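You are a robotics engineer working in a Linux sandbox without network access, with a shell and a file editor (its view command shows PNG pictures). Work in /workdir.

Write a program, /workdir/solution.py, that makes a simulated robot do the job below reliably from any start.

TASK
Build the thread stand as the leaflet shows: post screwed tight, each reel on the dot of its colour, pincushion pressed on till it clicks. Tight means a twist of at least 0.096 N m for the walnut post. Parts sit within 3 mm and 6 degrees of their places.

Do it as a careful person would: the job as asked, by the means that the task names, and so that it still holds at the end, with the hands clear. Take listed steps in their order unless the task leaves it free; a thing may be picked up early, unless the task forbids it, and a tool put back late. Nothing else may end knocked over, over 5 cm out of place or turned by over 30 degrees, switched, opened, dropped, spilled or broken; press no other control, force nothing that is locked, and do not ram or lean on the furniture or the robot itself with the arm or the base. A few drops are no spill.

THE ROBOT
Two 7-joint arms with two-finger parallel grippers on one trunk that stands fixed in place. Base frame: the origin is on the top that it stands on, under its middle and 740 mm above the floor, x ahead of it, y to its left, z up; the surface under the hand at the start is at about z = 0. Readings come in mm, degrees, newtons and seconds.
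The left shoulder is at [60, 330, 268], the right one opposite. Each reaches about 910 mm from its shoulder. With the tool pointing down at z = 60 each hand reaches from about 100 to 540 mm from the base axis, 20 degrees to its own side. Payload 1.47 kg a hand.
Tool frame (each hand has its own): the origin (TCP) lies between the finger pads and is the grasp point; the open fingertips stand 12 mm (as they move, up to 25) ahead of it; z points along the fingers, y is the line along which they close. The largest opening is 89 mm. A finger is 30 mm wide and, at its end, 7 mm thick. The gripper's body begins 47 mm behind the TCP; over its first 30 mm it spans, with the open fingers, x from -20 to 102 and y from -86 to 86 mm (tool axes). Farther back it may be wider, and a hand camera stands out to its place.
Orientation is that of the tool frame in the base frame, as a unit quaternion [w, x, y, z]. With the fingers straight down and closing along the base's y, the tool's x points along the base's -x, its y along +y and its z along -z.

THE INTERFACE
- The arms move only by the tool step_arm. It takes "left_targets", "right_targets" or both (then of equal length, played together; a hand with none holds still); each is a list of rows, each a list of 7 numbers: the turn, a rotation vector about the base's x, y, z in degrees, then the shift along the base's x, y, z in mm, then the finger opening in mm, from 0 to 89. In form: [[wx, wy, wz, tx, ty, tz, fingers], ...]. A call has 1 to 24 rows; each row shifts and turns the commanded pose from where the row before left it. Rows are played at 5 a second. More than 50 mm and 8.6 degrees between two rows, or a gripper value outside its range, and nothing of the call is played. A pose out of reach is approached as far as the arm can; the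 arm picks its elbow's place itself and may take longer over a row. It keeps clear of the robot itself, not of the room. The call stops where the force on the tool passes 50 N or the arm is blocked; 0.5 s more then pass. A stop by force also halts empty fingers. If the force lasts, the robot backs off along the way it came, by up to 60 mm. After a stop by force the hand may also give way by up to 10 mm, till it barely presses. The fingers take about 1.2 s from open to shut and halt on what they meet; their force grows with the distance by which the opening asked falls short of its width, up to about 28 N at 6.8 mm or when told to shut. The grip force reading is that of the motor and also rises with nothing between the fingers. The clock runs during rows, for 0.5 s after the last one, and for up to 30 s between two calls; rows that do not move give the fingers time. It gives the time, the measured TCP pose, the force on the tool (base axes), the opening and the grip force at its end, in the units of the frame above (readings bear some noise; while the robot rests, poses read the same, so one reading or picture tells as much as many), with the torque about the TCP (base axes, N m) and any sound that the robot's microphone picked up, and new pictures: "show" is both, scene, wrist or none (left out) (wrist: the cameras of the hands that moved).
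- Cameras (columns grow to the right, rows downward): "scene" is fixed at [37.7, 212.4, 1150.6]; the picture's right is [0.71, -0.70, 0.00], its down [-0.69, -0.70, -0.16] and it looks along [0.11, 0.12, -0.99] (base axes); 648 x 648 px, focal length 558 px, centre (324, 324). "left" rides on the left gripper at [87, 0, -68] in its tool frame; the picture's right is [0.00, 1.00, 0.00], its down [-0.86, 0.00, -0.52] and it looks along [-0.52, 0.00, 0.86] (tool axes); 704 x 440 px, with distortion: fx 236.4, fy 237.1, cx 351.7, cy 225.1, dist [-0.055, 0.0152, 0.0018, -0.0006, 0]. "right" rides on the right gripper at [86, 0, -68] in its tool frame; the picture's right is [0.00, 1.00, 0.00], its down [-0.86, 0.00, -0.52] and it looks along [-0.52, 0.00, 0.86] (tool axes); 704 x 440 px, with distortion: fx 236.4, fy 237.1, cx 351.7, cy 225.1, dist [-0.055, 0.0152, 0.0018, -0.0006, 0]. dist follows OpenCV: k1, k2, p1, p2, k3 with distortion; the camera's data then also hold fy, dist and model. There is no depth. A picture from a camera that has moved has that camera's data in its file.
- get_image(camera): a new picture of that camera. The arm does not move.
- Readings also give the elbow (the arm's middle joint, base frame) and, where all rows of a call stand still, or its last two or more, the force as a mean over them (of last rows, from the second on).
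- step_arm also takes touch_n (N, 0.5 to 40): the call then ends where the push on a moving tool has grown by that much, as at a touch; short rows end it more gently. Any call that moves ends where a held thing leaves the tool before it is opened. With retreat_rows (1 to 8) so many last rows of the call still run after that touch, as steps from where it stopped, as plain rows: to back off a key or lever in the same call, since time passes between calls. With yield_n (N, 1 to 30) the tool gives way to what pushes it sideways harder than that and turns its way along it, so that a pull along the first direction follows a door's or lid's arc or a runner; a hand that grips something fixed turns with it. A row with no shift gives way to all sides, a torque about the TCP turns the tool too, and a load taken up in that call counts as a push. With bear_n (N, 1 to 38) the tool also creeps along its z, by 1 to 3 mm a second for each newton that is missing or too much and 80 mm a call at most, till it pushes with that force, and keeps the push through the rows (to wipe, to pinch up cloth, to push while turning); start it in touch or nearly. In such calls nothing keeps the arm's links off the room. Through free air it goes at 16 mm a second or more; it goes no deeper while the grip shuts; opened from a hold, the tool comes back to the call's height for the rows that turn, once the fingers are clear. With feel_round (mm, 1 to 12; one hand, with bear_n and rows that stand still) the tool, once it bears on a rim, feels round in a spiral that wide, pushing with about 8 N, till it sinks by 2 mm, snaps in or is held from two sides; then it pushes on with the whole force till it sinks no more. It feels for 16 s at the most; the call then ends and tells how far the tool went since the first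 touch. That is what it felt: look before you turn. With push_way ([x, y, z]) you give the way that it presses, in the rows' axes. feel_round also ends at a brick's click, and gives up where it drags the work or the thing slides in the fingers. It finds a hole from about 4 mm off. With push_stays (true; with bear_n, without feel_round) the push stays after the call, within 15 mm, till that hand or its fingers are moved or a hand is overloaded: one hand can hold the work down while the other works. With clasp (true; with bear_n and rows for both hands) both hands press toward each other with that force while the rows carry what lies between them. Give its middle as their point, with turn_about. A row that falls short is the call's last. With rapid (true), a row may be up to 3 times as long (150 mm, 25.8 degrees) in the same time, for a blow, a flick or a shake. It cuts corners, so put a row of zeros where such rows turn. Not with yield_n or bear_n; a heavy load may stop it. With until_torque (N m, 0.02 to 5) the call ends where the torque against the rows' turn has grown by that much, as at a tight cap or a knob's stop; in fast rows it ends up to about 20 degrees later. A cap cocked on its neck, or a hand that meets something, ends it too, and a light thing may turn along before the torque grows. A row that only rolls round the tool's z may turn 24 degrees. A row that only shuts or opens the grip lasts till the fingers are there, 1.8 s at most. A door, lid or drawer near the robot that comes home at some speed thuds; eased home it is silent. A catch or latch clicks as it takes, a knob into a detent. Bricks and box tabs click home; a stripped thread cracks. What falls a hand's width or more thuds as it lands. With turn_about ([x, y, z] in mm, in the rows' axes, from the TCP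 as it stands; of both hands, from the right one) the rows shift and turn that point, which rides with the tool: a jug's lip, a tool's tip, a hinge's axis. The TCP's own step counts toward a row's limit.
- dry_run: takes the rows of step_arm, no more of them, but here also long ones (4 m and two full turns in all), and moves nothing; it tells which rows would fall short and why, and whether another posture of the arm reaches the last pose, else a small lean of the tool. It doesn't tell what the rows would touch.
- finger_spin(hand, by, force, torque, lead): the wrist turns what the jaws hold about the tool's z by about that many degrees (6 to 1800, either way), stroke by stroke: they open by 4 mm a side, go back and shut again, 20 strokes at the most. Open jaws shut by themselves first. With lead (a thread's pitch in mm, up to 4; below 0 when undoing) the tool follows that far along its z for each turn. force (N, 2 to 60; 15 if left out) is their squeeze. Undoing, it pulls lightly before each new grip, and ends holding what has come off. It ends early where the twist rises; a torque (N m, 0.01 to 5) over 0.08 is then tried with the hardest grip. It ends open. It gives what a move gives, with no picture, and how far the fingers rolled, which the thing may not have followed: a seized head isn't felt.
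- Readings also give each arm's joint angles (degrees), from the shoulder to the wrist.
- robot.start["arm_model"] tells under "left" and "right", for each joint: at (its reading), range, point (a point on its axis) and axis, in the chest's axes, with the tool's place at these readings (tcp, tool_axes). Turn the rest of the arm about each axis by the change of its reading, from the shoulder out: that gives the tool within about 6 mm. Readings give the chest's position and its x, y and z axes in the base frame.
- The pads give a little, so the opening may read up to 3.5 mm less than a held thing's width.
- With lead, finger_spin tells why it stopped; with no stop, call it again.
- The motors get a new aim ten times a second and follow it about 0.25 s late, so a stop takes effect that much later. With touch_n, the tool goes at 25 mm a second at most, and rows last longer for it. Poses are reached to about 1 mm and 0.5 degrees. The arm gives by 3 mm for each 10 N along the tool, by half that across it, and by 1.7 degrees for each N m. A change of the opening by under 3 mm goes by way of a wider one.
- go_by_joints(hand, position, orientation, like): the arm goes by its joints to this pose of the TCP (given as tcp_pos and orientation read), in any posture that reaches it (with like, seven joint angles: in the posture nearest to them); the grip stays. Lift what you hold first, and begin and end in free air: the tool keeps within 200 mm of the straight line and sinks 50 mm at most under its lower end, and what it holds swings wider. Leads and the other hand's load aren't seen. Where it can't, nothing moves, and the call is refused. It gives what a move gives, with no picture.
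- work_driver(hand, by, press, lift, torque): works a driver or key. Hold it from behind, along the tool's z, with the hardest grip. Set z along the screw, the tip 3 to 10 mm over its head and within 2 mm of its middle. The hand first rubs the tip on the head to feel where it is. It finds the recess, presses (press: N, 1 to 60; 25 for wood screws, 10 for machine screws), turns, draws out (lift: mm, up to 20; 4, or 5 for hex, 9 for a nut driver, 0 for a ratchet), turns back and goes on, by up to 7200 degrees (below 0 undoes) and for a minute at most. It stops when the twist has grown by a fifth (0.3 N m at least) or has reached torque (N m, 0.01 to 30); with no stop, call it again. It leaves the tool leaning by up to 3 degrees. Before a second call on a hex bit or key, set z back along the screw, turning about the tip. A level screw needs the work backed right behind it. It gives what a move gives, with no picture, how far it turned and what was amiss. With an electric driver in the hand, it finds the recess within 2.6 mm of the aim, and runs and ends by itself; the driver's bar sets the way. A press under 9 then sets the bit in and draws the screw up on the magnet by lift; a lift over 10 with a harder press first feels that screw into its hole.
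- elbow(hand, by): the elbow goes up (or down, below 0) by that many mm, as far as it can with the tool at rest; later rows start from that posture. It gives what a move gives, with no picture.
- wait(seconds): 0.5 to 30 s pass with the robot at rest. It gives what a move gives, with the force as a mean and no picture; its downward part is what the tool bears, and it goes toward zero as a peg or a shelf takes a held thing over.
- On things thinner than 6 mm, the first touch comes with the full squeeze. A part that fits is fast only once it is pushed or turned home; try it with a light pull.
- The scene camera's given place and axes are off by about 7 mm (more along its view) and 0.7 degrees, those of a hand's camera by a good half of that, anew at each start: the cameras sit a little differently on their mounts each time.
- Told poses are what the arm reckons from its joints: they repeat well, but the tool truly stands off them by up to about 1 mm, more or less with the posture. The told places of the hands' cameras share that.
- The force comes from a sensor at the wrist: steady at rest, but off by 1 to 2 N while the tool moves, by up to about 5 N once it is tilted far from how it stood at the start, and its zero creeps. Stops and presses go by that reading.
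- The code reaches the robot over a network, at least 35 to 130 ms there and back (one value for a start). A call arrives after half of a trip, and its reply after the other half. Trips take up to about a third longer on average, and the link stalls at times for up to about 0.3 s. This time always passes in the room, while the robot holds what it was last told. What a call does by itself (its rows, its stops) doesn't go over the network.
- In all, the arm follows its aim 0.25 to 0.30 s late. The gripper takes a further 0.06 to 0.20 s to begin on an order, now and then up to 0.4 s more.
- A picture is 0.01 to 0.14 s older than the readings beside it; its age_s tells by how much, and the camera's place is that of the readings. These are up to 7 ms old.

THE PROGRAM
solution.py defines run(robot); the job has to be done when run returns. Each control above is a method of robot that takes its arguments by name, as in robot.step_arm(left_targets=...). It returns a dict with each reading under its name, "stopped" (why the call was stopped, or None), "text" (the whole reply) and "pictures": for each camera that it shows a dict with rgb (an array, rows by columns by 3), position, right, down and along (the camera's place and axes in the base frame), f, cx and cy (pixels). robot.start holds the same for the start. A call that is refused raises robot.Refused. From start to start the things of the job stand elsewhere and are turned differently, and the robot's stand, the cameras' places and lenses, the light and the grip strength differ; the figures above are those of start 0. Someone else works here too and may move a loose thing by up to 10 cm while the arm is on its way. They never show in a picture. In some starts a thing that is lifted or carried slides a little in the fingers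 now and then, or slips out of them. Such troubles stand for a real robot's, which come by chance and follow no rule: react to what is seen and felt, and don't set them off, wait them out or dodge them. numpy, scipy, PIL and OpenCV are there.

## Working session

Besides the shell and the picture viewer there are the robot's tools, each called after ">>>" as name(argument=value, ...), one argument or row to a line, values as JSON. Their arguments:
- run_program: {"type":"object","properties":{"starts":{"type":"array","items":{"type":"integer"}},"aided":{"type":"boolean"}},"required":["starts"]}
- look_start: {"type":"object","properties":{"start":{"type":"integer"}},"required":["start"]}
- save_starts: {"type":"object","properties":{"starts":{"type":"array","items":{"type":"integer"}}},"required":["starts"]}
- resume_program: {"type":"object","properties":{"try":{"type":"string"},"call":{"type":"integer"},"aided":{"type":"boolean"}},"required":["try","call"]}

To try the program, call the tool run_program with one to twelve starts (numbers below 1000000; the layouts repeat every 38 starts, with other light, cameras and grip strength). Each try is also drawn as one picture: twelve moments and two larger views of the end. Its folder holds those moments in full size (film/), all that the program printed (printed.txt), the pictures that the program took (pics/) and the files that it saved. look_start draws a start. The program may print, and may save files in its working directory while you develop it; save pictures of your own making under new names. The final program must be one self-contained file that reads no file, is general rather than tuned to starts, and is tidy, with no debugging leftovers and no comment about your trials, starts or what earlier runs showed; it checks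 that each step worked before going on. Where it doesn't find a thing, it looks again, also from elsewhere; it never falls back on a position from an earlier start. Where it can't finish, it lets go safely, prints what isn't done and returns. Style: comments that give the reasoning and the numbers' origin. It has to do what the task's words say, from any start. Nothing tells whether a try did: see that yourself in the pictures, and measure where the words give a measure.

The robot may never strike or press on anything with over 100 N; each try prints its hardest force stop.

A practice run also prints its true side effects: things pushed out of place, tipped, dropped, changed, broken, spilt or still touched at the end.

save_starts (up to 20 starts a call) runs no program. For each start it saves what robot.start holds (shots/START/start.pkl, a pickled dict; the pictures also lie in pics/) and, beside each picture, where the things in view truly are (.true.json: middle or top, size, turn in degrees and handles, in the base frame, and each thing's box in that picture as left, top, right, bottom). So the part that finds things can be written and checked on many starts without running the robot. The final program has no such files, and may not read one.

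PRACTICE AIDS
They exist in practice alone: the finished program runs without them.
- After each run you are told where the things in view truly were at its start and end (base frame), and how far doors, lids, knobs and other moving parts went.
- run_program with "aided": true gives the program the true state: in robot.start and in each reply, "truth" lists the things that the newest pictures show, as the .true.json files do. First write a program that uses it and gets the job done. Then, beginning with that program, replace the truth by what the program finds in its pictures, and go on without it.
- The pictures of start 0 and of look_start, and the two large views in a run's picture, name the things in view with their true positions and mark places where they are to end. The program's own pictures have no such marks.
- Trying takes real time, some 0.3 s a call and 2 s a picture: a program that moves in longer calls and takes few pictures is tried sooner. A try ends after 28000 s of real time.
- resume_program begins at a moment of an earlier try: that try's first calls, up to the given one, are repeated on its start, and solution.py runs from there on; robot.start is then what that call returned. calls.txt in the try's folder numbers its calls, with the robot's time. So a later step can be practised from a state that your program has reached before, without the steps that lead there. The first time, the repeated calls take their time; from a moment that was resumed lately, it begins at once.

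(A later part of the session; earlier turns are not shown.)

View /tmp/m0.png

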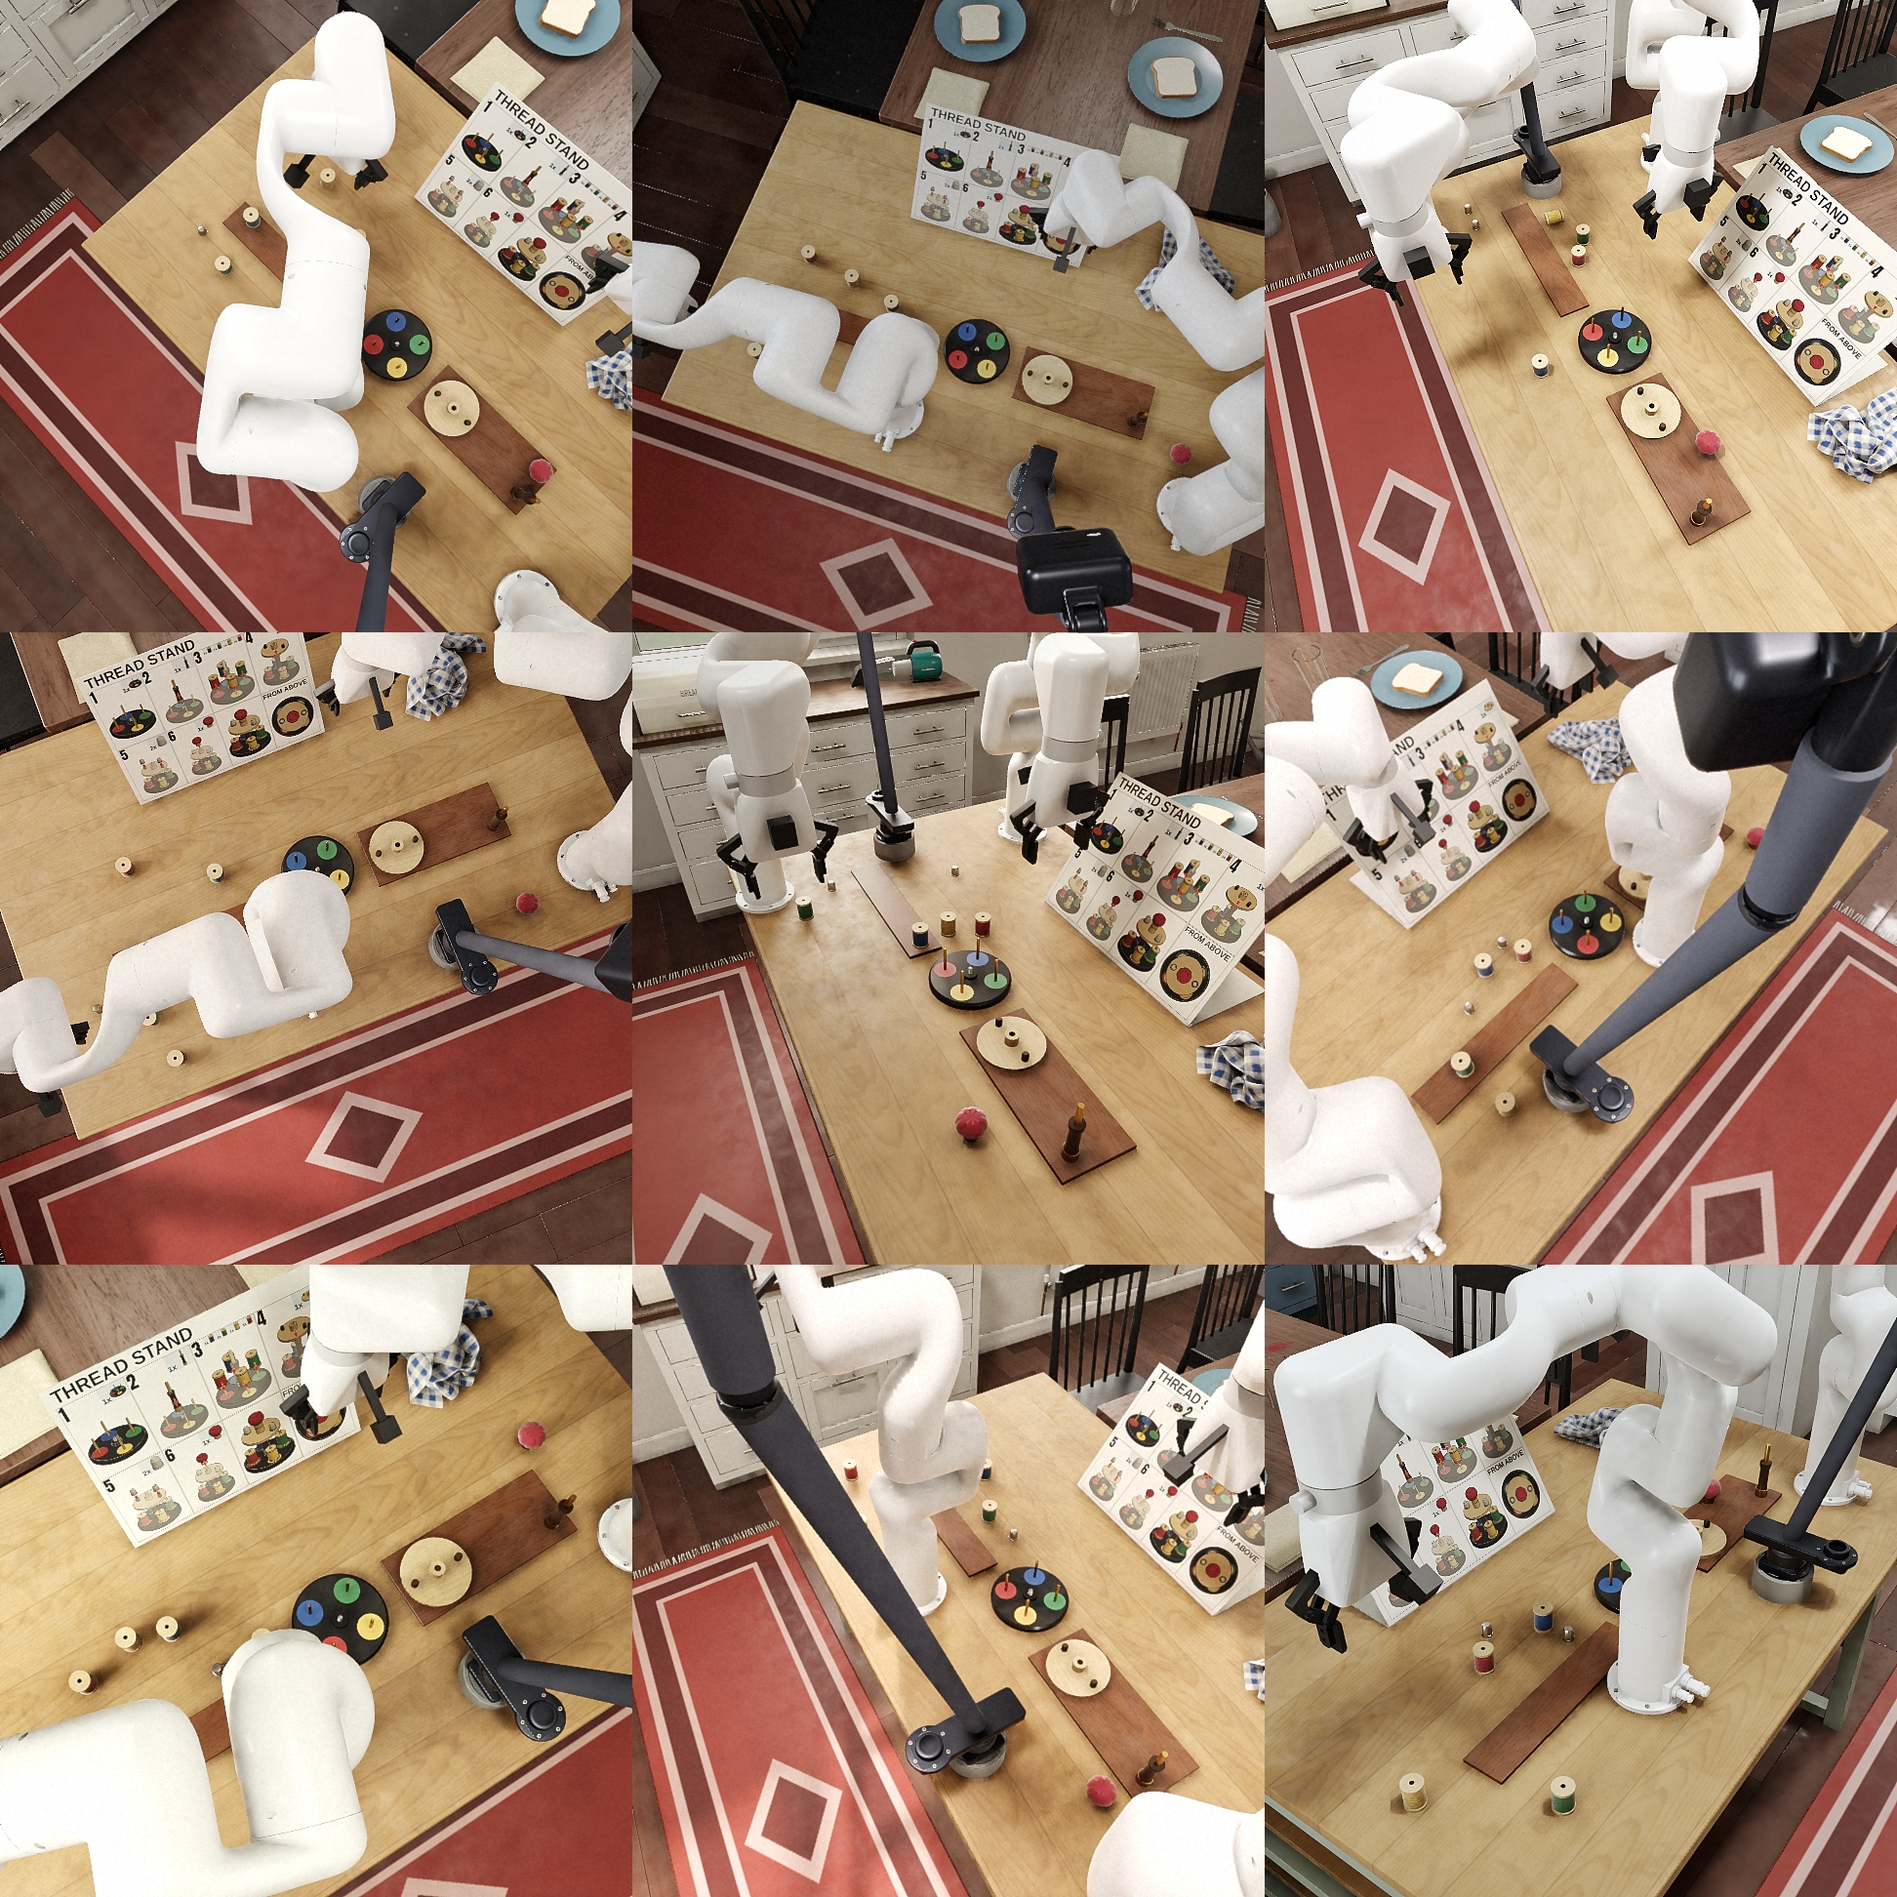

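```bash
cd /workdir; python3 -c "
import pickle, numpy as np
for s in range(38):
    d=pickle.load(open(f'shots/{s}/start.pkl','rb'))
    am=d['arm_model']; p=d['pictures']
    print(s, am['left']['point'][0], am['right']['point'][0], d['chest position'], 'L',d['left_tcp_pos'],np.round(d['left_orientation'],2),'R',d['right_tcp_pos'],np.round(d['right_orientation'],2), 'cam',p['scene']['position'],p['scene']['f'],p['scene']['rgb'].shape, p['left']['f'],p['right']['f'],p['left']['rgb'].shape)
"
```

```text
0 [60.0, 330.0, 0.0] [60.0, -330.0, 0.0] [-0.0, -0.1, 268.0] L [329.4, 465.5, 351.6] [-0. -0.  1. -0.] R [463.5, 6.3, 341.4] [0. 0. 1. 0.] cam [  37.7  212.4 1150.6] 558.5 (648, 648, 3) 236.4 236.4 (440, 704, 3)
1 [60.0, 330.0, 0.0] [60.0, -330.0, 0.0] [-0.0, 0.1, 268.1] L [68.1, 730.4, 305.1] [0. 0. 1. 0.] R [454.4, 89.9, 276.6] [0. 0. 1. 0.] cam [-120.9  143.1 1491.6] 691.1 (648, 648, 3) 236.4 236.4 (440, 704, 3)
2 [60.0, 330.0, 0.0] [60.0, -330.0, 0.0] [-0.0, 0.0, 268.0] L [456.7, 74.5, 258.4] [0. 0. 1. 0.] R [414.0, -362.4, 273.2] [ 0. -0.  1.  0.] cam [ 998.8 -375.1  950.6] 549.8 (648, 648, 3) 236.4 236.4 (440, 704, 3)
3 [60.0, 330.0, 0.0] [60.0, -330.0, 0.0] [-0.1, 0.1, 267.9] L [68.4, 730.5, 298.4] [0. 0. 1. 0.] R [462.4, 34.4, 243.9] [ 0. -0.  1.  0.] cam [ -94.2  343.4 1469.8] 740.1 (648, 648, 3) 236.4 236.4 (440, 704, 3)
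4 [60.0, 330.0, 0.0] [60.0, -330.0, 0.0] [-0.0, -0.0, 268.0] L [542.6, 68.6, 272.8] [0. 0. 1. 0.] R [421.1, -328.2, 253.9] [0. 0. 1. 0.] cam [1192.8 -443.   727.6] 599.2 (648, 648, 3) 236.4 236.4 (440, 704, 3)
5 [60.0, 330.0, 0.0] [60.0, -330.0, 0.0] [-0.2, 0.1, 267.8] L [457.6, -70.0, 222.0] [0. 0. 1. 0.] R [444.3, -476.5, 278.7] [ 0. -0.  1.  0.] cam [-190.7  186.5  947. ] 573.2 (648, 648, 3) 236.4 236.4 (440, 704, 3)
6 [60.0, 330.0, 0.0] [60.0, -330.0, 0.0] [-0.1, 0.0, 268.0] L [186.0, 710.3, 314.2] [0. 0. 1. 0.] R [390.6, 30.4, 277.7] [0. 0. 1. 0.] cam [  13.6  301.7 1144.7] 762.7 (648, 648, 3) 236.4 236.4 (440, 704, 3)
7 [60.0, 330.0, 0.0] [60.0, -330.0, 0.0] [-0.1, -0.1, 268.0] L [67.9, 730.5, 338.0] [ 0. -0.  1.  0.] R [389.3, 42.6, 346.5] [0. 0. 1. 0.] cam [-183.2 -256.6  877.2] 557.1 (648, 648, 3) 236.4 236.4 (440, 704, 3)
8 [60.0, 330.0, 0.0] [60.0, -330.0, 0.0] [0.1, -0.0, 268.0] L [186.4, 710.0, 352.4] [0. 0. 1. 0.] R [384.3, 75.3, 333.4] [0. 0. 1. 0.] cam [-405.6 1140.9  950. ] 890.2 (648, 648, 3) 236.4 236.4 (440, 704, 3)
9 [60.0, 330.0, 0.0] [60.0, -330.0, 0.0] [0.0, 0.1, 268.1] L [385.2, 415.7, 323.0] [0. 0. 1. 0.] R [462.8, 8.6, 262.3] [0. 0. 1. 0.] cam [  58.6 1018.6  688.8] 699.9 (648, 648, 3) 236.4 236.4 (440, 704, 3)
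10 [60.0, 330.0, 0.0] [60.0, -330.0, 0.0] [-0.2, -0.1, 268.0] L [411.0, 491.5, 291.5] [0. 0. 1. 0.] R [462.4, 22.6, 254.8] [0. 0. 1. 0.] cam [-501.4  931.8  350.6] 818.6 (648, 648, 3) 236.4 236.4 (440, 704, 3)
11 [60.0, 330.0, 0.0] [60.0, -330.0, 0.0] [0.1, -0.1, 268.0] L [68.7, 730.5, 310.5] [0. 0. 1. 0.] R [463.0, 2.1, 315.1] [0. 0. 1. 0.] cam [  -4.   391.4 1165.1] 534.4 (648, 648, 3) 236.4 236.4 (440, 704, 3)
12 [60.0, 330.0, 0.0] [60.0, -330.0, 0.0] [0.1, -0.1, 268.1] L [68.9, 730.2, 317.3] [0. 0. 1. 0.] R [463.0, 9.7, 343.8] [0. 0. 1. 0.] cam [-764.2 -899.8 1212. ] 890.2 (648, 648, 3) 236.4 236.4 (440, 704, 3)
13 [60.0, 330.0, 0.0] [60.0, -330.0, 0.0] [0.1, 0.2, 268.0] L [69.1, 730.5, 346.8] [-0.  0.  1.  0.] R [387.6, 56.8, 350.2] [0. 0. 1. 0.] cam [ -51.7  -57.4 1145.2] 565.4 (648, 648, 3) 236.4 236.4 (440, 704, 3)
14 [60.0, 330.0, 0.0] [60.0, -330.0, 0.0] [-0.1, -0.1, 268.0] L [388.2, 50.7, 290.9] [0. 0. 1. 0.] R [349.0, -303.8, 341.2] [0. 0. 1. 0.] cam [-121.8  -14.1 1116.5] 542.0 (648, 648, 3) 236.4 236.4 (440, 704, 3)
15 [60.0, 330.0, 0.0] [60.0, -330.0, 0.0] [-0.0, 0.1, 268.1] L [383.5, 80.2, 311.2] [0. 0. 1. 0.] R [665.1, -329.7, 215.9] [0. 0. 1. 0.] cam [1408.2 -440.9  984.7] 890.2 (648, 648, 3) 236.4 236.4 (440, 704, 3)
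16 [60.0, 330.0, 0.0] [60.0, -330.0, 0.0] [-0.1, 0.1, 268.1] L [68.5, 730.4, 351.8] [ 0. -0.  1. -0.] R [390.6, 29.6, 317.5] [ 0. -0.  1. -0.] cam [-105.6  226.8 1535. ] 689.7 (648, 648, 3) 236.4 236.4 (440, 704, 3)
17 [60.0, 330.0, 0.0] [60.0, -330.0, 0.0] [-0.1, -0.1, 268.0] L [68.2, 730.3, 275.6] [0. 0. 1. 0.] R [462.5, 11.3, 294.7] [-0.  0.  1. -0.] cam [  22.1 1170.   329.9] 875.9 (648, 648, 3) 236.4 236.4 (440, 704, 3)
18 [60.0, 330.0, 0.0] [60.0, -330.0, 0.0] [-0.2, -0.1, 267.8] L [380.0, 516.2, 336.1] [-0.  0.  1.  0.] R [384.9, 72.7, 350.4] [ 0.  0.  1. -0.] cam [ -79.3  -13.3 1065. ] 544.6 (648, 648, 3) 236.4 236.4 (440, 704, 3)
19 [60.0, 330.0, 0.0] [60.0, -330.0, 0.0] [0.1, -0.0, 268.1] L [68.4, 730.6, 251.7] [0. 0. 1. 0.] R [459.8, 51.5, 274.6] [0. 0. 1. 0.] cam [-98.1  28.4 782. ] 263.1 (648, 648, 3) 236.4 236.4 (440, 704, 3)
20 [60.0, 330.0, 0.0] [60.0, -330.0, 0.0] [-0.2, 0.0, 268.1] L [434.1, 470.9, 296.3] [-0.  0.  1. -0.] R [462.8, 11.3, 350.5] [0. 0. 1. 0.] cam [  33.4 1158.5  407.7] 755.3 (648, 648, 3) 236.4 236.4 (440, 704, 3)
21 [60.0, 330.0, 0.0] [60.0, -330.0, 0.0] [-0.2, -0.2, 268.1] L [68.0, 730.5, 348.2] [0. 0. 1. 0.] R [389.6, 39.1, 280.3] [ 0. -0.  1.  0.] cam [-428.7  945.4  688.8] 778.3 (648, 648, 3) 236.4 236.4 (440, 704, 3)
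22 [60.0, 330.0, 0.0] [60.0, -330.0, 0.0] [0.0, -0.1, 268.0] L [435.1, 157.8, 299.1] [0. 0. 1. 0.] R [433.6, -330.6, 299.1] [0. 0. 1. 0.] cam [1075.8 -645.5 1080.3] 890.2 (648, 648, 3) 236.4 236.4 (440, 704, 3)
23 [60.0, 330.0, 0.0] [60.0, -330.0, 0.0] [0.1, -0.0, 268.0] L [68.1, 730.6, 312.0] [0. 0. 1. 0.] R [461.4, 32.1, 253.7] [0. 0. 1. 0.] cam [-292.8  970.1  652.9] 835.6 (648, 648, 3) 236.4 236.4 (440, 704, 3)
24 [60.0, 330.0, 0.0] [60.0, -330.0, 0.0] [-0.0, 0.2, 268.1] L [68.2, 730.5, 344.0] [0. 0. 1. 0.] R [461.9, 28.3, 339.9] [ 0.  0.  1. -0.] cam [-124.   -71.7 1082.6] 557.5 (648, 648, 3) 236.4 236.4 (440, 704, 3)
25 [60.0, 330.0, 0.0] [60.0, -330.0, 0.0] [0.1, -0.0, 268.0] L [385.6, -67.3, 314.7] [0. 0. 1. 0.] R [424.9, -479.2, 256.1] [0. 0. 1. 0.] cam [-305.9   95.3 1430.3] 799.0 (648, 648, 3) 236.4 236.4 (440, 704, 3)
26 [60.0, 330.0, 0.0] [60.0, -330.0, 0.0] [-0.0, 0.3, 268.0] L [186.4, 709.6, 333.7] [ 0.  0.  1. -0.] R [462.0, 27.4, 308.7] [ 0.  0.  1. -0.] cam [-408.6 1035.9  431.7] 675.8 (648, 648, 3) 236.4 236.4 (440, 704, 3)
27 [60.0, 330.0, 0.0] [60.0, -330.0, 0.0] [-0.1, -0.1, 268.0] L [68.6, 730.4, 299.0] [ 0.  0.  1. -0.] R [462.1, 20.7, 347.9] [0. 0. 1. 0.] cam [  19.   571.4 1082.8] 507.8 (648, 648, 3) 236.4 236.4 (440, 704, 3)
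28 [60.0, 330.0, 0.0] [60.0, -330.0, 0.0] [-0.0, 0.0, 268.1] L [373.2, 421.1, 314.4] [ 0. -0.  1. -0.] R [462.3, 13.5, 279.5] [0. 0. 1. 0.] cam [-466.9 -661.5 1516.3] 890.2 (648, 648, 3) 236.4 236.4 (440, 704, 3)
29 [60.0, 330.0, 0.0] [60.0, -330.0, 0.0] [0.1, -0.1, 268.0] L [68.3, 729.9, 317.4] [-0. -0.  1. -0.] R [454.5, 88.3, 267.9] [0. 0. 1. 0.] cam [  42.7   46.8 1119.3] 610.0 (648, 648, 3) 236.4 236.4 (440, 704, 3)
30 [60.0, 330.0, 0.0] [60.0, -330.0, 0.0] [-0.2, -0.0, 267.9] L [67.8, 730.9, 317.5] [ 0. -0.  1.  0.] R [462.6, 20.8, 294.9] [0. 0. 1. 0.] cam [-115.   575.2 1431.6] 813.6 (648, 648, 3) 236.4 236.4 (440, 704, 3)
31 [60.0, 330.0, 0.0] [60.0, -330.0, 0.0] [0.0, 0.1, 268.0] L [68.4, 730.5, 331.4] [0. 0. 1. 0.] R [386.9, 64.5, 343.7] [0. 0. 1. 0.] cam [-804.  1356.5 1064.7] 890.2 (648, 648, 3) 236.4 236.4 (440, 704, 3)
32 [60.0, 330.0, 0.0] [60.0, -330.0, 0.0] [-0.1, 0.0, 268.1] L [68.7, 730.5, 351.4] [ 0.  0.  1. -0.] R [389.7, 40.2, 302.4] [0. 0. 1. 0.] cam [-454.5 1017.7  443.4] 779.0 (648, 648, 3) 236.4 236.4 (440, 704, 3)
33 [60.0, 330.0, 0.0] [60.0, -330.0, 0.0] [0.2, 0.1, 268.1] L [421.2, 474.6, 299.0] [0. 0. 1. 0.] R [455.2, 83.7, 265.8] [0. 0. 1. 0.] cam [  -7.    10.8 1128.8] 575.3 (648, 648, 3) 236.4 236.4 (440, 704, 3)
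34 [60.0, 330.0, 0.0] [60.0, -330.0, 0.0] [0.1, -0.0, 268.3] L [69.1, 730.5, 310.6] [0. 0. 1. 0.] R [461.6, 27.0, 251.5] [0. 0. 1. 0.] cam [  29.7  254.7 1126. ] 575.7 (648, 648, 3) 236.4 236.4 (440, 704, 3)
35 [60.0, 330.0, 0.0] [60.0, -330.0, 0.0] [-0.1, -0.1, 268.0] L [450.3, 105.3, 252.7] [0. 0. 1. 0.] R [549.7, -330.4, 253.2] [0. 0. 1. 0.] cam [ -59.1 -394.3  857. ] 660.2 (648, 648, 3) 236.4 236.4 (440, 704, 3)
36 [60.0, 330.0, 0.0] [60.0, -330.0, 0.0] [0.0, -0.1, 267.9] L [381.5, 89.4, 296.2] [0. 0. 1. 0.] R [665.2, -330.2, 216.5] [0. 0. 1. 0.] cam [-317.3 -363.3 1105.8] 830.4 (648, 648, 3) 236.4 236.4 (440, 704, 3)
37 [60.0, 330.0, 0.0] [60.0, -330.0, 0.0] [0.0, 0.0, 268.1] L [68.7, 730.0, 302.8] [0. 0. 1. 0.] R [389.6, 41.3, 276.0] [0. 0. 1. 0.] cam [-747.9 1822.6 1414.7] 890.2 (648, 648, 3) 236.4 236.4 (440, 704, 3)
```

View /tmp/m1.png

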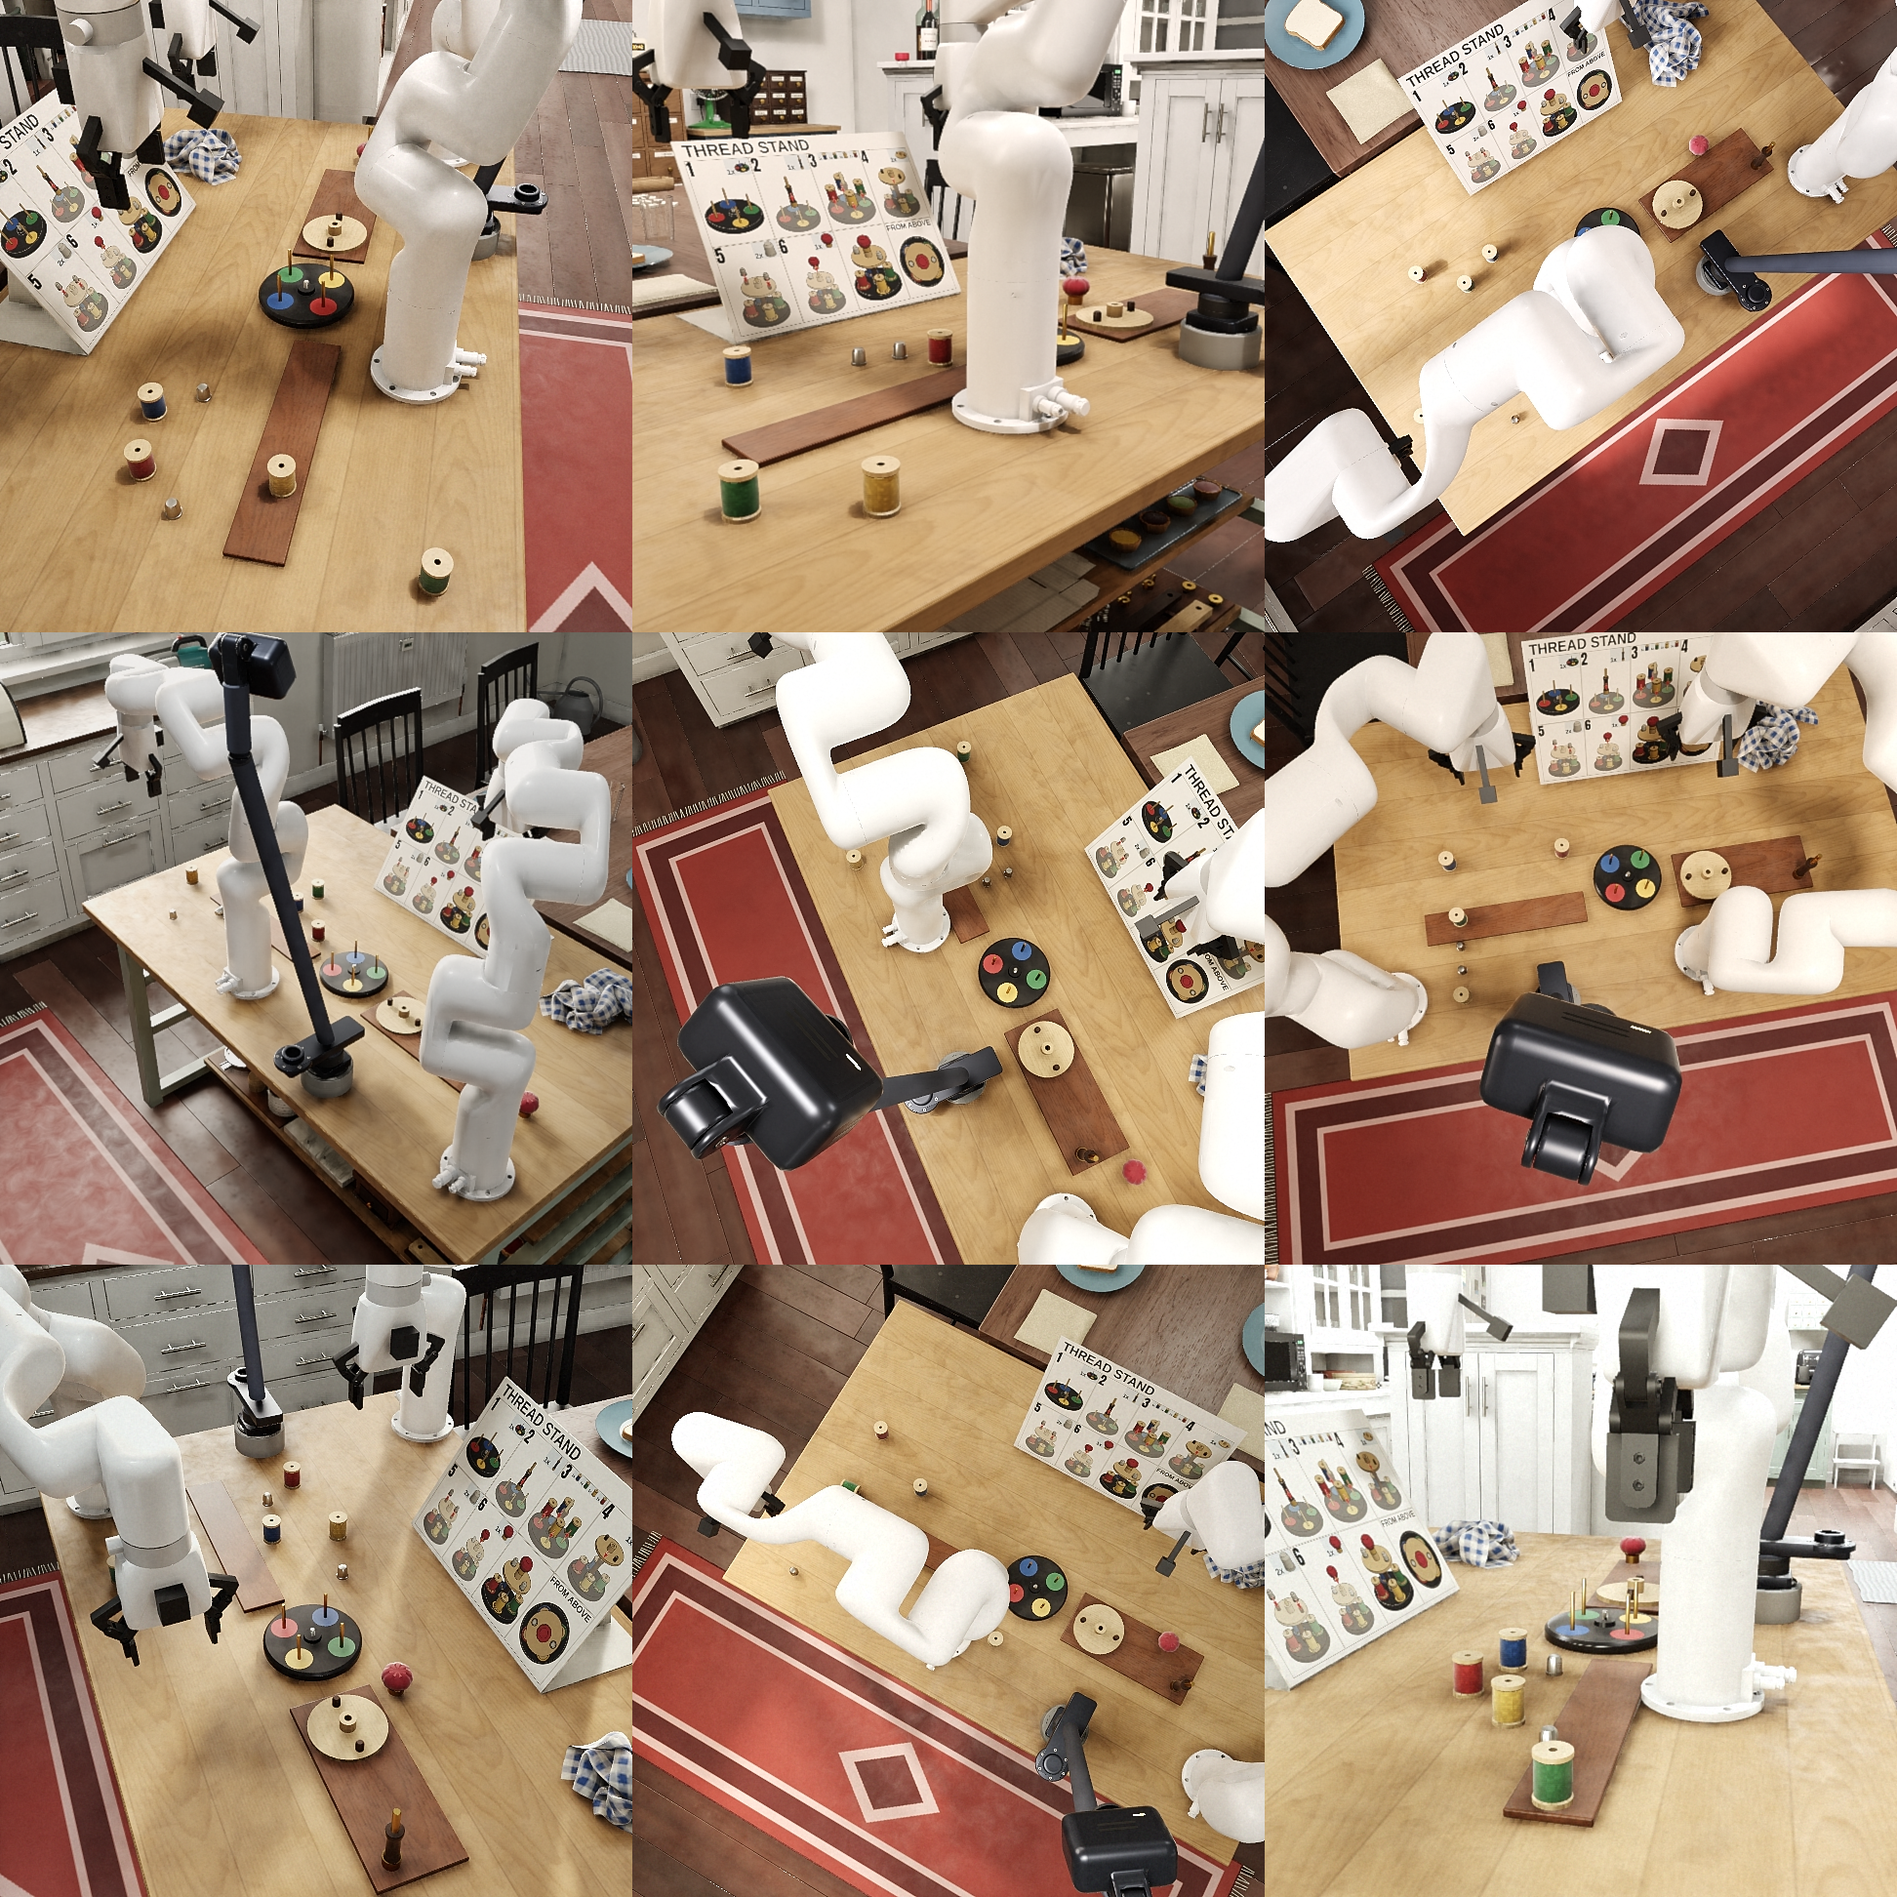

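```bash
cd /workdir; pip list 2>/dev/null | head -50; which gcc g++ cc; mkdir -p dev; cat > dev/mini.py <<'EOF'
import numpy as np, pickle, cv2
from scipy.spatial.transform import Rotation as Rot
def q2R(q): return Rot.from_quat([q[1],q[2],q[3],q[0]]).as_matrix()
def R2q(R):
    x,y,z,w=Rot.from_matrix(R).as_quat(); return [float(w),float(x),float(y),float(z)]
def down(az=180., tilt=0.):
    # az: direction of tool x (camera side); tilt>0 leans the fingers away from the camera side
    a=np.radians(az); x=np.array([np.cos(a),np.sin(a),0]); z=np.array([0,0,-1.]); y=np.cross(z,x)
    R=np.c_[x,y,z]
    return R@Rot.from_euler('y',-tilt,degrees=True).as_matrix()
class A:
    def __init__(s,robot):
        s.r=robot; s.last=robot.start; s.g={'left':88,'right':88}; s.n=0; s.log=[]
    def pose(s,h): return np.array(s.last[h+'_tcp_pos']),q2R(s.last[h+'_orientation'])
    def move(s,h,p,R=None,g=None,step=40,astep=8,**kw):
        p0,R0=s.pose(h)
        if R is None: R=R0
        if g is not None: s.g[h]=g
        d=np.array(p,float)-p0; w=Rot.from_matrix(R@R0.T).as_rotvec(degrees=True)
        n=int(max(1,np.ceil(np.linalg.norm(d)/step),np.ceil(np.linalg.norm(w)/astep)))
        rows=[[*map(float,w/n),*map(float,d/n),s.g[h]]]*n
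        while rows:
            s.last=s.r.step_arm(**{h+'_targets':rows[:24]},**kw); rows=rows[24:]
            if s.last['stopped']: print('STOP',s.last['stopped']); break
        p1,R1=s.pose(h)
        print(h,np.round(p,1),'err',np.round(p1-p,1),round(np.degrees(Rot.from_matrix(R1@R.T).magnitude()),1),s.last[h+'_joint angles'],s.last[h+'_ft_force'],s.last[h+'_gripper_width'])
        return s.last
    def snap(s,h,name=''):
        r=s.r.get_image(camera=h); s.log.append((name,h,r)); 
        return r
    def save(s): pickle.dump(s.log,open('log.pkl','wb'))
EOF
cat > dev/e1.py <<'EOF'
def run(robot):
    a=A(robot)
    # leaflet
    a.move('right',[430,190,260],down(180,20)); r=a.snap('right','leaf'); print(r['text']); print(r.keys())
    for y in (300,190,60):
        a.move('right',[490,y,170],down(180,20)); a.snap('right','leaf')
    for y in (60,170,280):
        a.move('right',[440,y,80],down(180,20)); a.snap('right','leaf')
    a.move('right',[400,100,200],down(180,0))
    a.move('right',[270,200,110],down(270,0)); a.snap('right','foot')
    a.move('right',[245,200,100],down(270,0)); a.snap('right','foot')
    a.move('right',[245,120,80],down(270,20)); a.snap('right','foot')
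    a.move('right',[231,30,70],down(270,0)); a.snap('right','tier')
    a.move('right',[231,30,200],down(270,0));
    a.move('right',[330,-130,200],down(360,0));a.snap('right','post')
    a.move('right',[330,-172,80],down(360,20));a.snap('right','post')
    a.move('right',[330,-172,50],down(360,45));a.snap('right','post')
    a.move('right',[330,-172,250],down(360,0))
    a.move('left',[349,416,70],down(180,0));a.snap('left','reel')
    a.move('left',[349,416,100],down(180,0))
    a.move('left',[265,578,100],down(180,0))
    a.move('left',[265,578,40],down(180,0));a.snap('left','thimble')
    a.move('left',[265,578,200],down(180,0))
    r=robot.dry_run(left_targets=[[0,0,0,600,0,0,88]]); print(r)
    a.save()
EOF
cat dev/mini.py dev/e1.py > solution.py
```

```text
which: no gcc in (/usr/local/sbin:/usr/local/bin:/usr/sbin:/usr/bin:/sbin:/bin)
which: no g++ in (/usr/local/sbin:/usr/local/bin:/usr/sbin:/usr/bin:/sbin:/bin)
which: no cc in (/usr/local/sbin:/usr/local/bin:/usr/sbin:/usr/bin:/sbin:/bin)
```

>>> run_program(
  starts=[0],
  aided=true,
)

```text
start 0: the program ran to its end; ended at 35 s after 39 calls; force stops 0; side effects: none; picture: runs/003_start0/film.png
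truly, at the start (base frame, mm): iron stand foot middle [245.0, 200.0, 33.0], turned -90.0 degrees; cotton reel middle [349.0, 416.0, 21.0], turned 61.0 degrees; cotton reel middle [400.0, 558.0, 21.0], turned -20.0 degrees; cotton reel middle [106.0, 575.0, 21.0], turned -124.0 degrees; cotton reel middle [220.0, 608.0, 29.0], turned -168.0 degrees; round tier middle [231.0, 30.0, 21.0], turned -90.0 degrees; steel thimble middle [126.0, 671.0, 11.0], turned -79.0 degrees; steel thimble middle [265.0, 578.0, 11.0], turned -98.0 degrees; walnut post middle [201.0, -175.0, 64.0], turned -90.0 degrees; pincushion middle [262.0, -172.0, 30.0], turned -125.0 degrees; thread stand leaflet middle [613.0, 192.0, 133.0], turned -88.0 degrees; spool board middle [205.0, 480.0, 4.0], turned -90.0 degrees; gingham napkin middle [559.0, -197.0, 20.0], its own corners [[464.0, -145.0, 1.0], [502.0, -244.0, 1.0], [565.0, -322.0, 1.0], [677.0, -142.0, 2.0]], 23% lying open; tier board middle [231.0, -55.0, 10.0], turned -90.0 degrees
truly, at the end (base frame, mm): iron stand foot middle [245.0, 200.0, 33.0], turned -90.0 degrees; cotton reel middle [349.0, 416.0, 21.0], turned 61.0 degrees; cotton reel middle [400.0, 558.0, 21.0], turned -20.0 degrees; cotton reel middle [106.0, 575.0, 21.0], turned -124.0 degrees; cotton reel middle [220.0, 608.0, 29.0], turned -168.0 degrees; round tier middle [231.0, 30.0, 21.0], turned -90.0 degrees; steel thimble middle [126.0, 671.0, 11.0], turned -79.0 degrees; steel thimble middle [265.0, 578.0, 11.0], turned -98.0 degrees; walnut post middle [201.0, -175.0, 64.0], turned -90.0 degrees; pincushion middle [262.0, -172.0, 30.0], turned -125.0 degrees; tier board middle [231.0, -55.0, 10.0], turned -90.0 degrees; spool board middle [205.0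, 480.0, 4.0], turned -90.0 degrees; gingham napkin middle [559.0, -197.0, 20.0], its own corners [[464.0, -145.0, 1.0], [502.0, -244.0, 1.0], [565.0, -322.0, 1.0], [677.0, -142.0, 2.0]], 23% lying open; thread stand leaflet middle [613.0, 192.0, 133.0], turned -88.0 degrees
 122.2] [-0.1, 0.0, -0.4] 88.8
{'stopped': None, 'text': 'left hand would fall short: row 1 (row 1: the arm is stretched; short by 151.0 mm and 0.0 degrees; no clear posture reaches the last pose from here)', 'left hand would fall short': 'row 1 (row 1: the arm is stretched; short by 151.0 mm and 0.0 degrees; no clear posture reaches the last pose from here)', 'truth': [{'name': 'iron stand foot', 'centre': [245.0, 200.0, 33.0], 'size': [152.0, 152.0, 66.0], 'yaw': -90.0, 'tilt': 0, 'foot_top_z': [0.0, 66.0]}, {'name': 'cotton reel', 'centre': [349.0, 416.0, 21.0], 'size': [32.0, 32.0, 42.0], 'yaw': 61.0, 'tilt': 0, 'foot_top_z': [0.0, 42.0]}, {'name': 'cotton reel', 'centre': [400.0, 558.0, 21.0], 'size': [32.0, 32.0, 42.0], 'yaw': -20.0, 'tilt': 0, 'foot_top_z': [0.0, 42.0]}, {'name': 'cotton reel', 'centre': [106.0, 575.0, 21.0], 'size': [32.0, 32.0, 42.0], 'yaw': -124.0, 'tilt': 0, 'foot_top_z': [0.0, 42.0]}, {'name': 'cotton reel', 'centre': [220.0, 608.0, 29.0], 'size': [32.0, 32.0, 42.0], 'yaw': -168.0, 'tilt': 0, 'foot_top_z': [8.0, 50.0]}, {'name': 'round tier', 'centre': [231.0, 30.0, 21.0], 'size': [112.0, 112.0, 25.0], 'yaw': -90.0, 'tilt': 0, 'foot_top_z': [8.0, 33.0]}, {'name': 'steel thimble', 'centre': [126.0, 671.0, 11.0], 'size': [19.0, 19.0, 22.0], 'yaw': -79.0, 'tilt': 0, 'foot_top_z': [0.0, 22.0]}, {'name': 'steel thimble', 'centre': [265.0, 578.0, 11.0], 'size': [19.0, 19.0, 22.0], 'yaw': -98.0, 'tilt': 0, 'foot_top_z': [0.0, 22.0]}, {'name': 'walnut post', 'centre': [201.0, -175.0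, 64.0], 'size': [24.0, 24.0, 112.0], 'yaw': -90.0, 'tilt': 0, 'foot_top_z': [8.0, 120.0]}, {'name': 'pincushion', 'centre': [262.0, -172.0, 30.0], 'size': [46.0, 46.0, 44.0], 'yaw': -125.0, 'tilt': 0, 'foot_top_z': [8.0, 52.0]}, {'name': 'tier board', 'centre': [231.0, -55.0, 10.0], 'size': [300.0, 125.0, 20.0], 'yaw': -90.0, 'tilt': 0, 'foot_top_z': [0.0, 20.0]}, {'name': 'spool board', 'centre': [205.0, 480.0, 4.0], 'size': [350.0, 70.0, 8.0], 'yaw': -90.0, 'tilt': 0, 'foot_top_z': [0.0, 8.0]}, {'name': 'gingham napkin', 'centre': [559.0, -197.0, 20.0], 'corners': [[679.0, -135.0, 7.0], [502.0, -105.0, 2.0], [490.0, -236.0, 3.0], [606.0, -317.0, 5.0]], 'top_z': 65.0, 'own_corners': [[464.0, -145.0, 1.0], [502.0, -244.0, 1.0], [565.0, -322.0, 1.0], [677.0, -142.0, 2.0]], 'lies_open': 0.23}, {'name': 'thread stand leaflet', 'centre': [613.0, 192.0, 133.0], 'size': [420.0, 193.0, 265.0], 'yaw': -88.0, 'tilt': 0, 'foot_top_z': [0.0, 265.0]}], 'pictures': {}}
```

```bash
cd /workdir; ls runs/003_start0 runs/003_start0/pics; cut -c1-300 runs/003_start0/printed.txt | head -50; cat runs/003_start0/calls.txt | head -8; python3 -c "
from PIL import Image
import glob
f=sorted(glob.glob('runs/003_start0/pics/*right.png')); print(f)
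im=Image.new('RGB',(704*2,440*3))
for i,x in enumerate(f[2:8]): im.paste(Image.open(x).rotate(180),((i//3)*704,(i%3)*440))
im.save('/tmp/a.png')
"
```

```text
runs/003_start0:
calls.txt
film
film.png
log.pkl
pics
printed.txt
solution.py

runs/003_start0/pics:
000_left.json
000_left.png
000_right.json
000_right.png
000_scene.json
000_scene.png
002_right.json
002_right.png
004_right.json
004_right.png
007_right.json
007_right.png
009_right.json
009_right.png
011_right.json
011_right.png
013_right.json
013_right.png
016_right.json
016_right.png
019_right.json
019_right.png
022_right.json
022_right.png
024_right.json
024_right.png
026_right.json
026_right.png
030_right.json
030_right.png
032_right.json
032_right.png
034_right.json
034_right.png
038_left.json
038_left.png
043_left.json
043_left.png
right [430 190 260] err [0.3 0.1 0.1] 0.1 [49.0, 25.2, 14.6, 82.8, -26.4, 65.2, -108.6] [-0.2, -0.3, 0.2] 88.8
taken
dict_keys(['stopped', 'text', 'taken', 'truth', 'pictures'])
right [490 300 170] err [-4.1 -5.5  5.3] 0.4 [59.1, 70.2, 10.8, 20.1, -27.9, 80.8, -115.7] [0.0, -0.7, 0.6] 88.8
right [490 190 170] err [-0.4 -0.7 -1.3] 0.3 [46.8, 35.4, 11.2, 81.9, -28.4, 54.8, -109.9] [-0.1, -0.2, -0.1] 88.8
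right [490  60 170] err [ 0.2 -0.1 -1.1] 0.2 [35.6, 16.2, 11.3, 111.3, -26.8, 41.8, -115.6] [-0.6, 0.1, -0.4] 88.8
right [440  60  80] err [1.2 0.3 0.9] 0.5 [39.6, 19.9, 9.2, 121.6, -37.1, 29.9, -101.4] [0.7, -0.8, 0.2] 88.8
right [440 170  80] err [-1.1  0.1 -0.9] 0.3 [49.0, 34.2, 9.3, 98.7, -34.3, 41.4, -98.7] [-0.2, -0.5, -0.3] 88.8
right [440 280  80] err [0.9 0.3 0.8] 0.3 [56.5, 54.2, 10.7, 64.0, -31.9, 56.9, -101.2] [-0.3, -0.3, 0.2] 88.8
right [400 100 200] err [-1.2 -0.2  0.7] 0.7 [30.7, 16.8, 23.6, 101.9, -7.1, 62.2, -123.5] [-0.3, -0.1, -0.1] 88.8
right [270 200 110] err [ 1.8 -0.7 -0.1] 0.2 [20.6, 43.6, 60.0, 99.2, -42.4, 63.1, -175.4] [-0.2, 0.0, 0.0] 88.8
right [245 200 100] err [-0.1 -0.5 -0.7] 0.2 [21.7, 43.2, 60.0, 102.2, -42.7, 60.8, -172.3] [0.0, 0.0, 0.0] 88.8
right [245 120  80] err [-1.2 -0.1  0.1] 0.4 [-9.5, 33.6, 70.6, 136.3, -57.9, 23.5, -164.7] [0.1, -0.4, 0.2] 88.8
right [231  30  70] err [0.4 1.  0.8] 0.4 [-20.5, 36.5, 84.7, 139.2, -50.4, 49.8, -168.9] [-0.2, 0.1, 0.2] 88.8
right [231  30 200] err [-0.4 -1.  -1.1] 0.2 [-31.2, 48.1, 110.1, 130.9, -46.1, 76.0, -168.5] [0.2, 0.1, 0.0] 88.8
right [ 330 -130  200] err [-6.950e+01  1.114e+02 -1.000e-01] 63.0 [0.8, 118.0, 138.3, 130.0, -83.5, 143.5, -175.7] [-0.1, -0.2, -0.3] 88.8
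right [ 330 -172   80] err [-70.4 152.6 119.8] 65.7 [0.8, 117.8, 138.2, 130.1, -83.3, 143.7, -175.3] [0.0, 0.0, 0.2] 88.8
right [ 330 -172   50] err [-72.  151.2 149.8] 76.0 [0.7, 117.9, 138.2, 130.4, -83.0, 143.7, -175.0] [-0.3, 0.0, 0.2] 88.8
right [ 330 -172  250] err [-71.9 149.9 -49. ] 62.4 [0.6, 117.8, 138.4, 130.5, -82.6, 143.8, -175.4] [-0.4, 0.1, -0.1] 88.8
left [349 416  70] err [0.1 0.4 0. ] 0.4 [-51.0, -17.5, 37.9, 161.5, 19.3, 34.3, 149.5] [0.1, 0.0, 0.0] 88.8
left [349 416 100] err [ 0.3 -0.5  0. ] 0.5 [-48.8, -24.5, 35.0, 160.4, 21.3, 41.6, 147.6] [-0.1, 0.0, 0.1] 88.8
left [265 578 100] err [-0.2 -0.2 -0.1] 0.3 [-66.0, -16.7, 16.7, 157.0, 7.1, 39.1, 124.3] [0.2, -0.1, 0.1] 88.8
left [265 578  40] err [-0.7  0.5  0. ] 0.3 [-67.6, -4.6, 17.7, 159.3, 2.8, 25.0, 127.4] [-0.1, -0.2, 0.1] 88.8
left [265 578 200] err [ 0.  -0.1 -0.1] 0.4 [-67.0, -28.4, 15.2, 147.5, 8.4, 60.6, 122.2] [-0.1, 0.0, -0.4] 88.8
{'stopped': None, 'text': 'left hand would fall short: row 1 (row 1: the arm is stretched; short by 151.0 mm and 0.0 degrees; no clear posture reaches the last pose from here)', 'left hand would fall short': 'row 1 (row 1: the arm is stretched; short by 151.0 mm and 0.0 degrees; no clear posture rea
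1 1.8 s step_arm
2 1.9 s get_image
3 3.4 s step_arm
4 3.5 s get_image
5 5.1 s step_arm
6 5.2 s get_image
7 6.7 s step_arm
8 6.7 s get_image
['runs/003_start0/pics/000_right.png', 'runs/003_start0/pics/002_right.png', 'runs/003_start0/pics/004_right.png', 'runs/003_start0/pics/007_right.png', 'runs/003_start0/pics/009_right.png', 'runs/003_start0/pics/011_right.png', 'runs/003_start0/pics/013_right.png', 'runs/003_start0/pics/016_right.png', 'runs/003_start0/pics/019_right.png', 'runs/003_start0/pics/022_right.png', 'runs/003_start0/pics/024_right.png', 'runs/003_start0/pics/026_right.png', 'runs/003_start0/pics/030_right.png', 'runs/003_start0/pics/032_right.png', 'runs/003_start0/pics/034_right.png']
```

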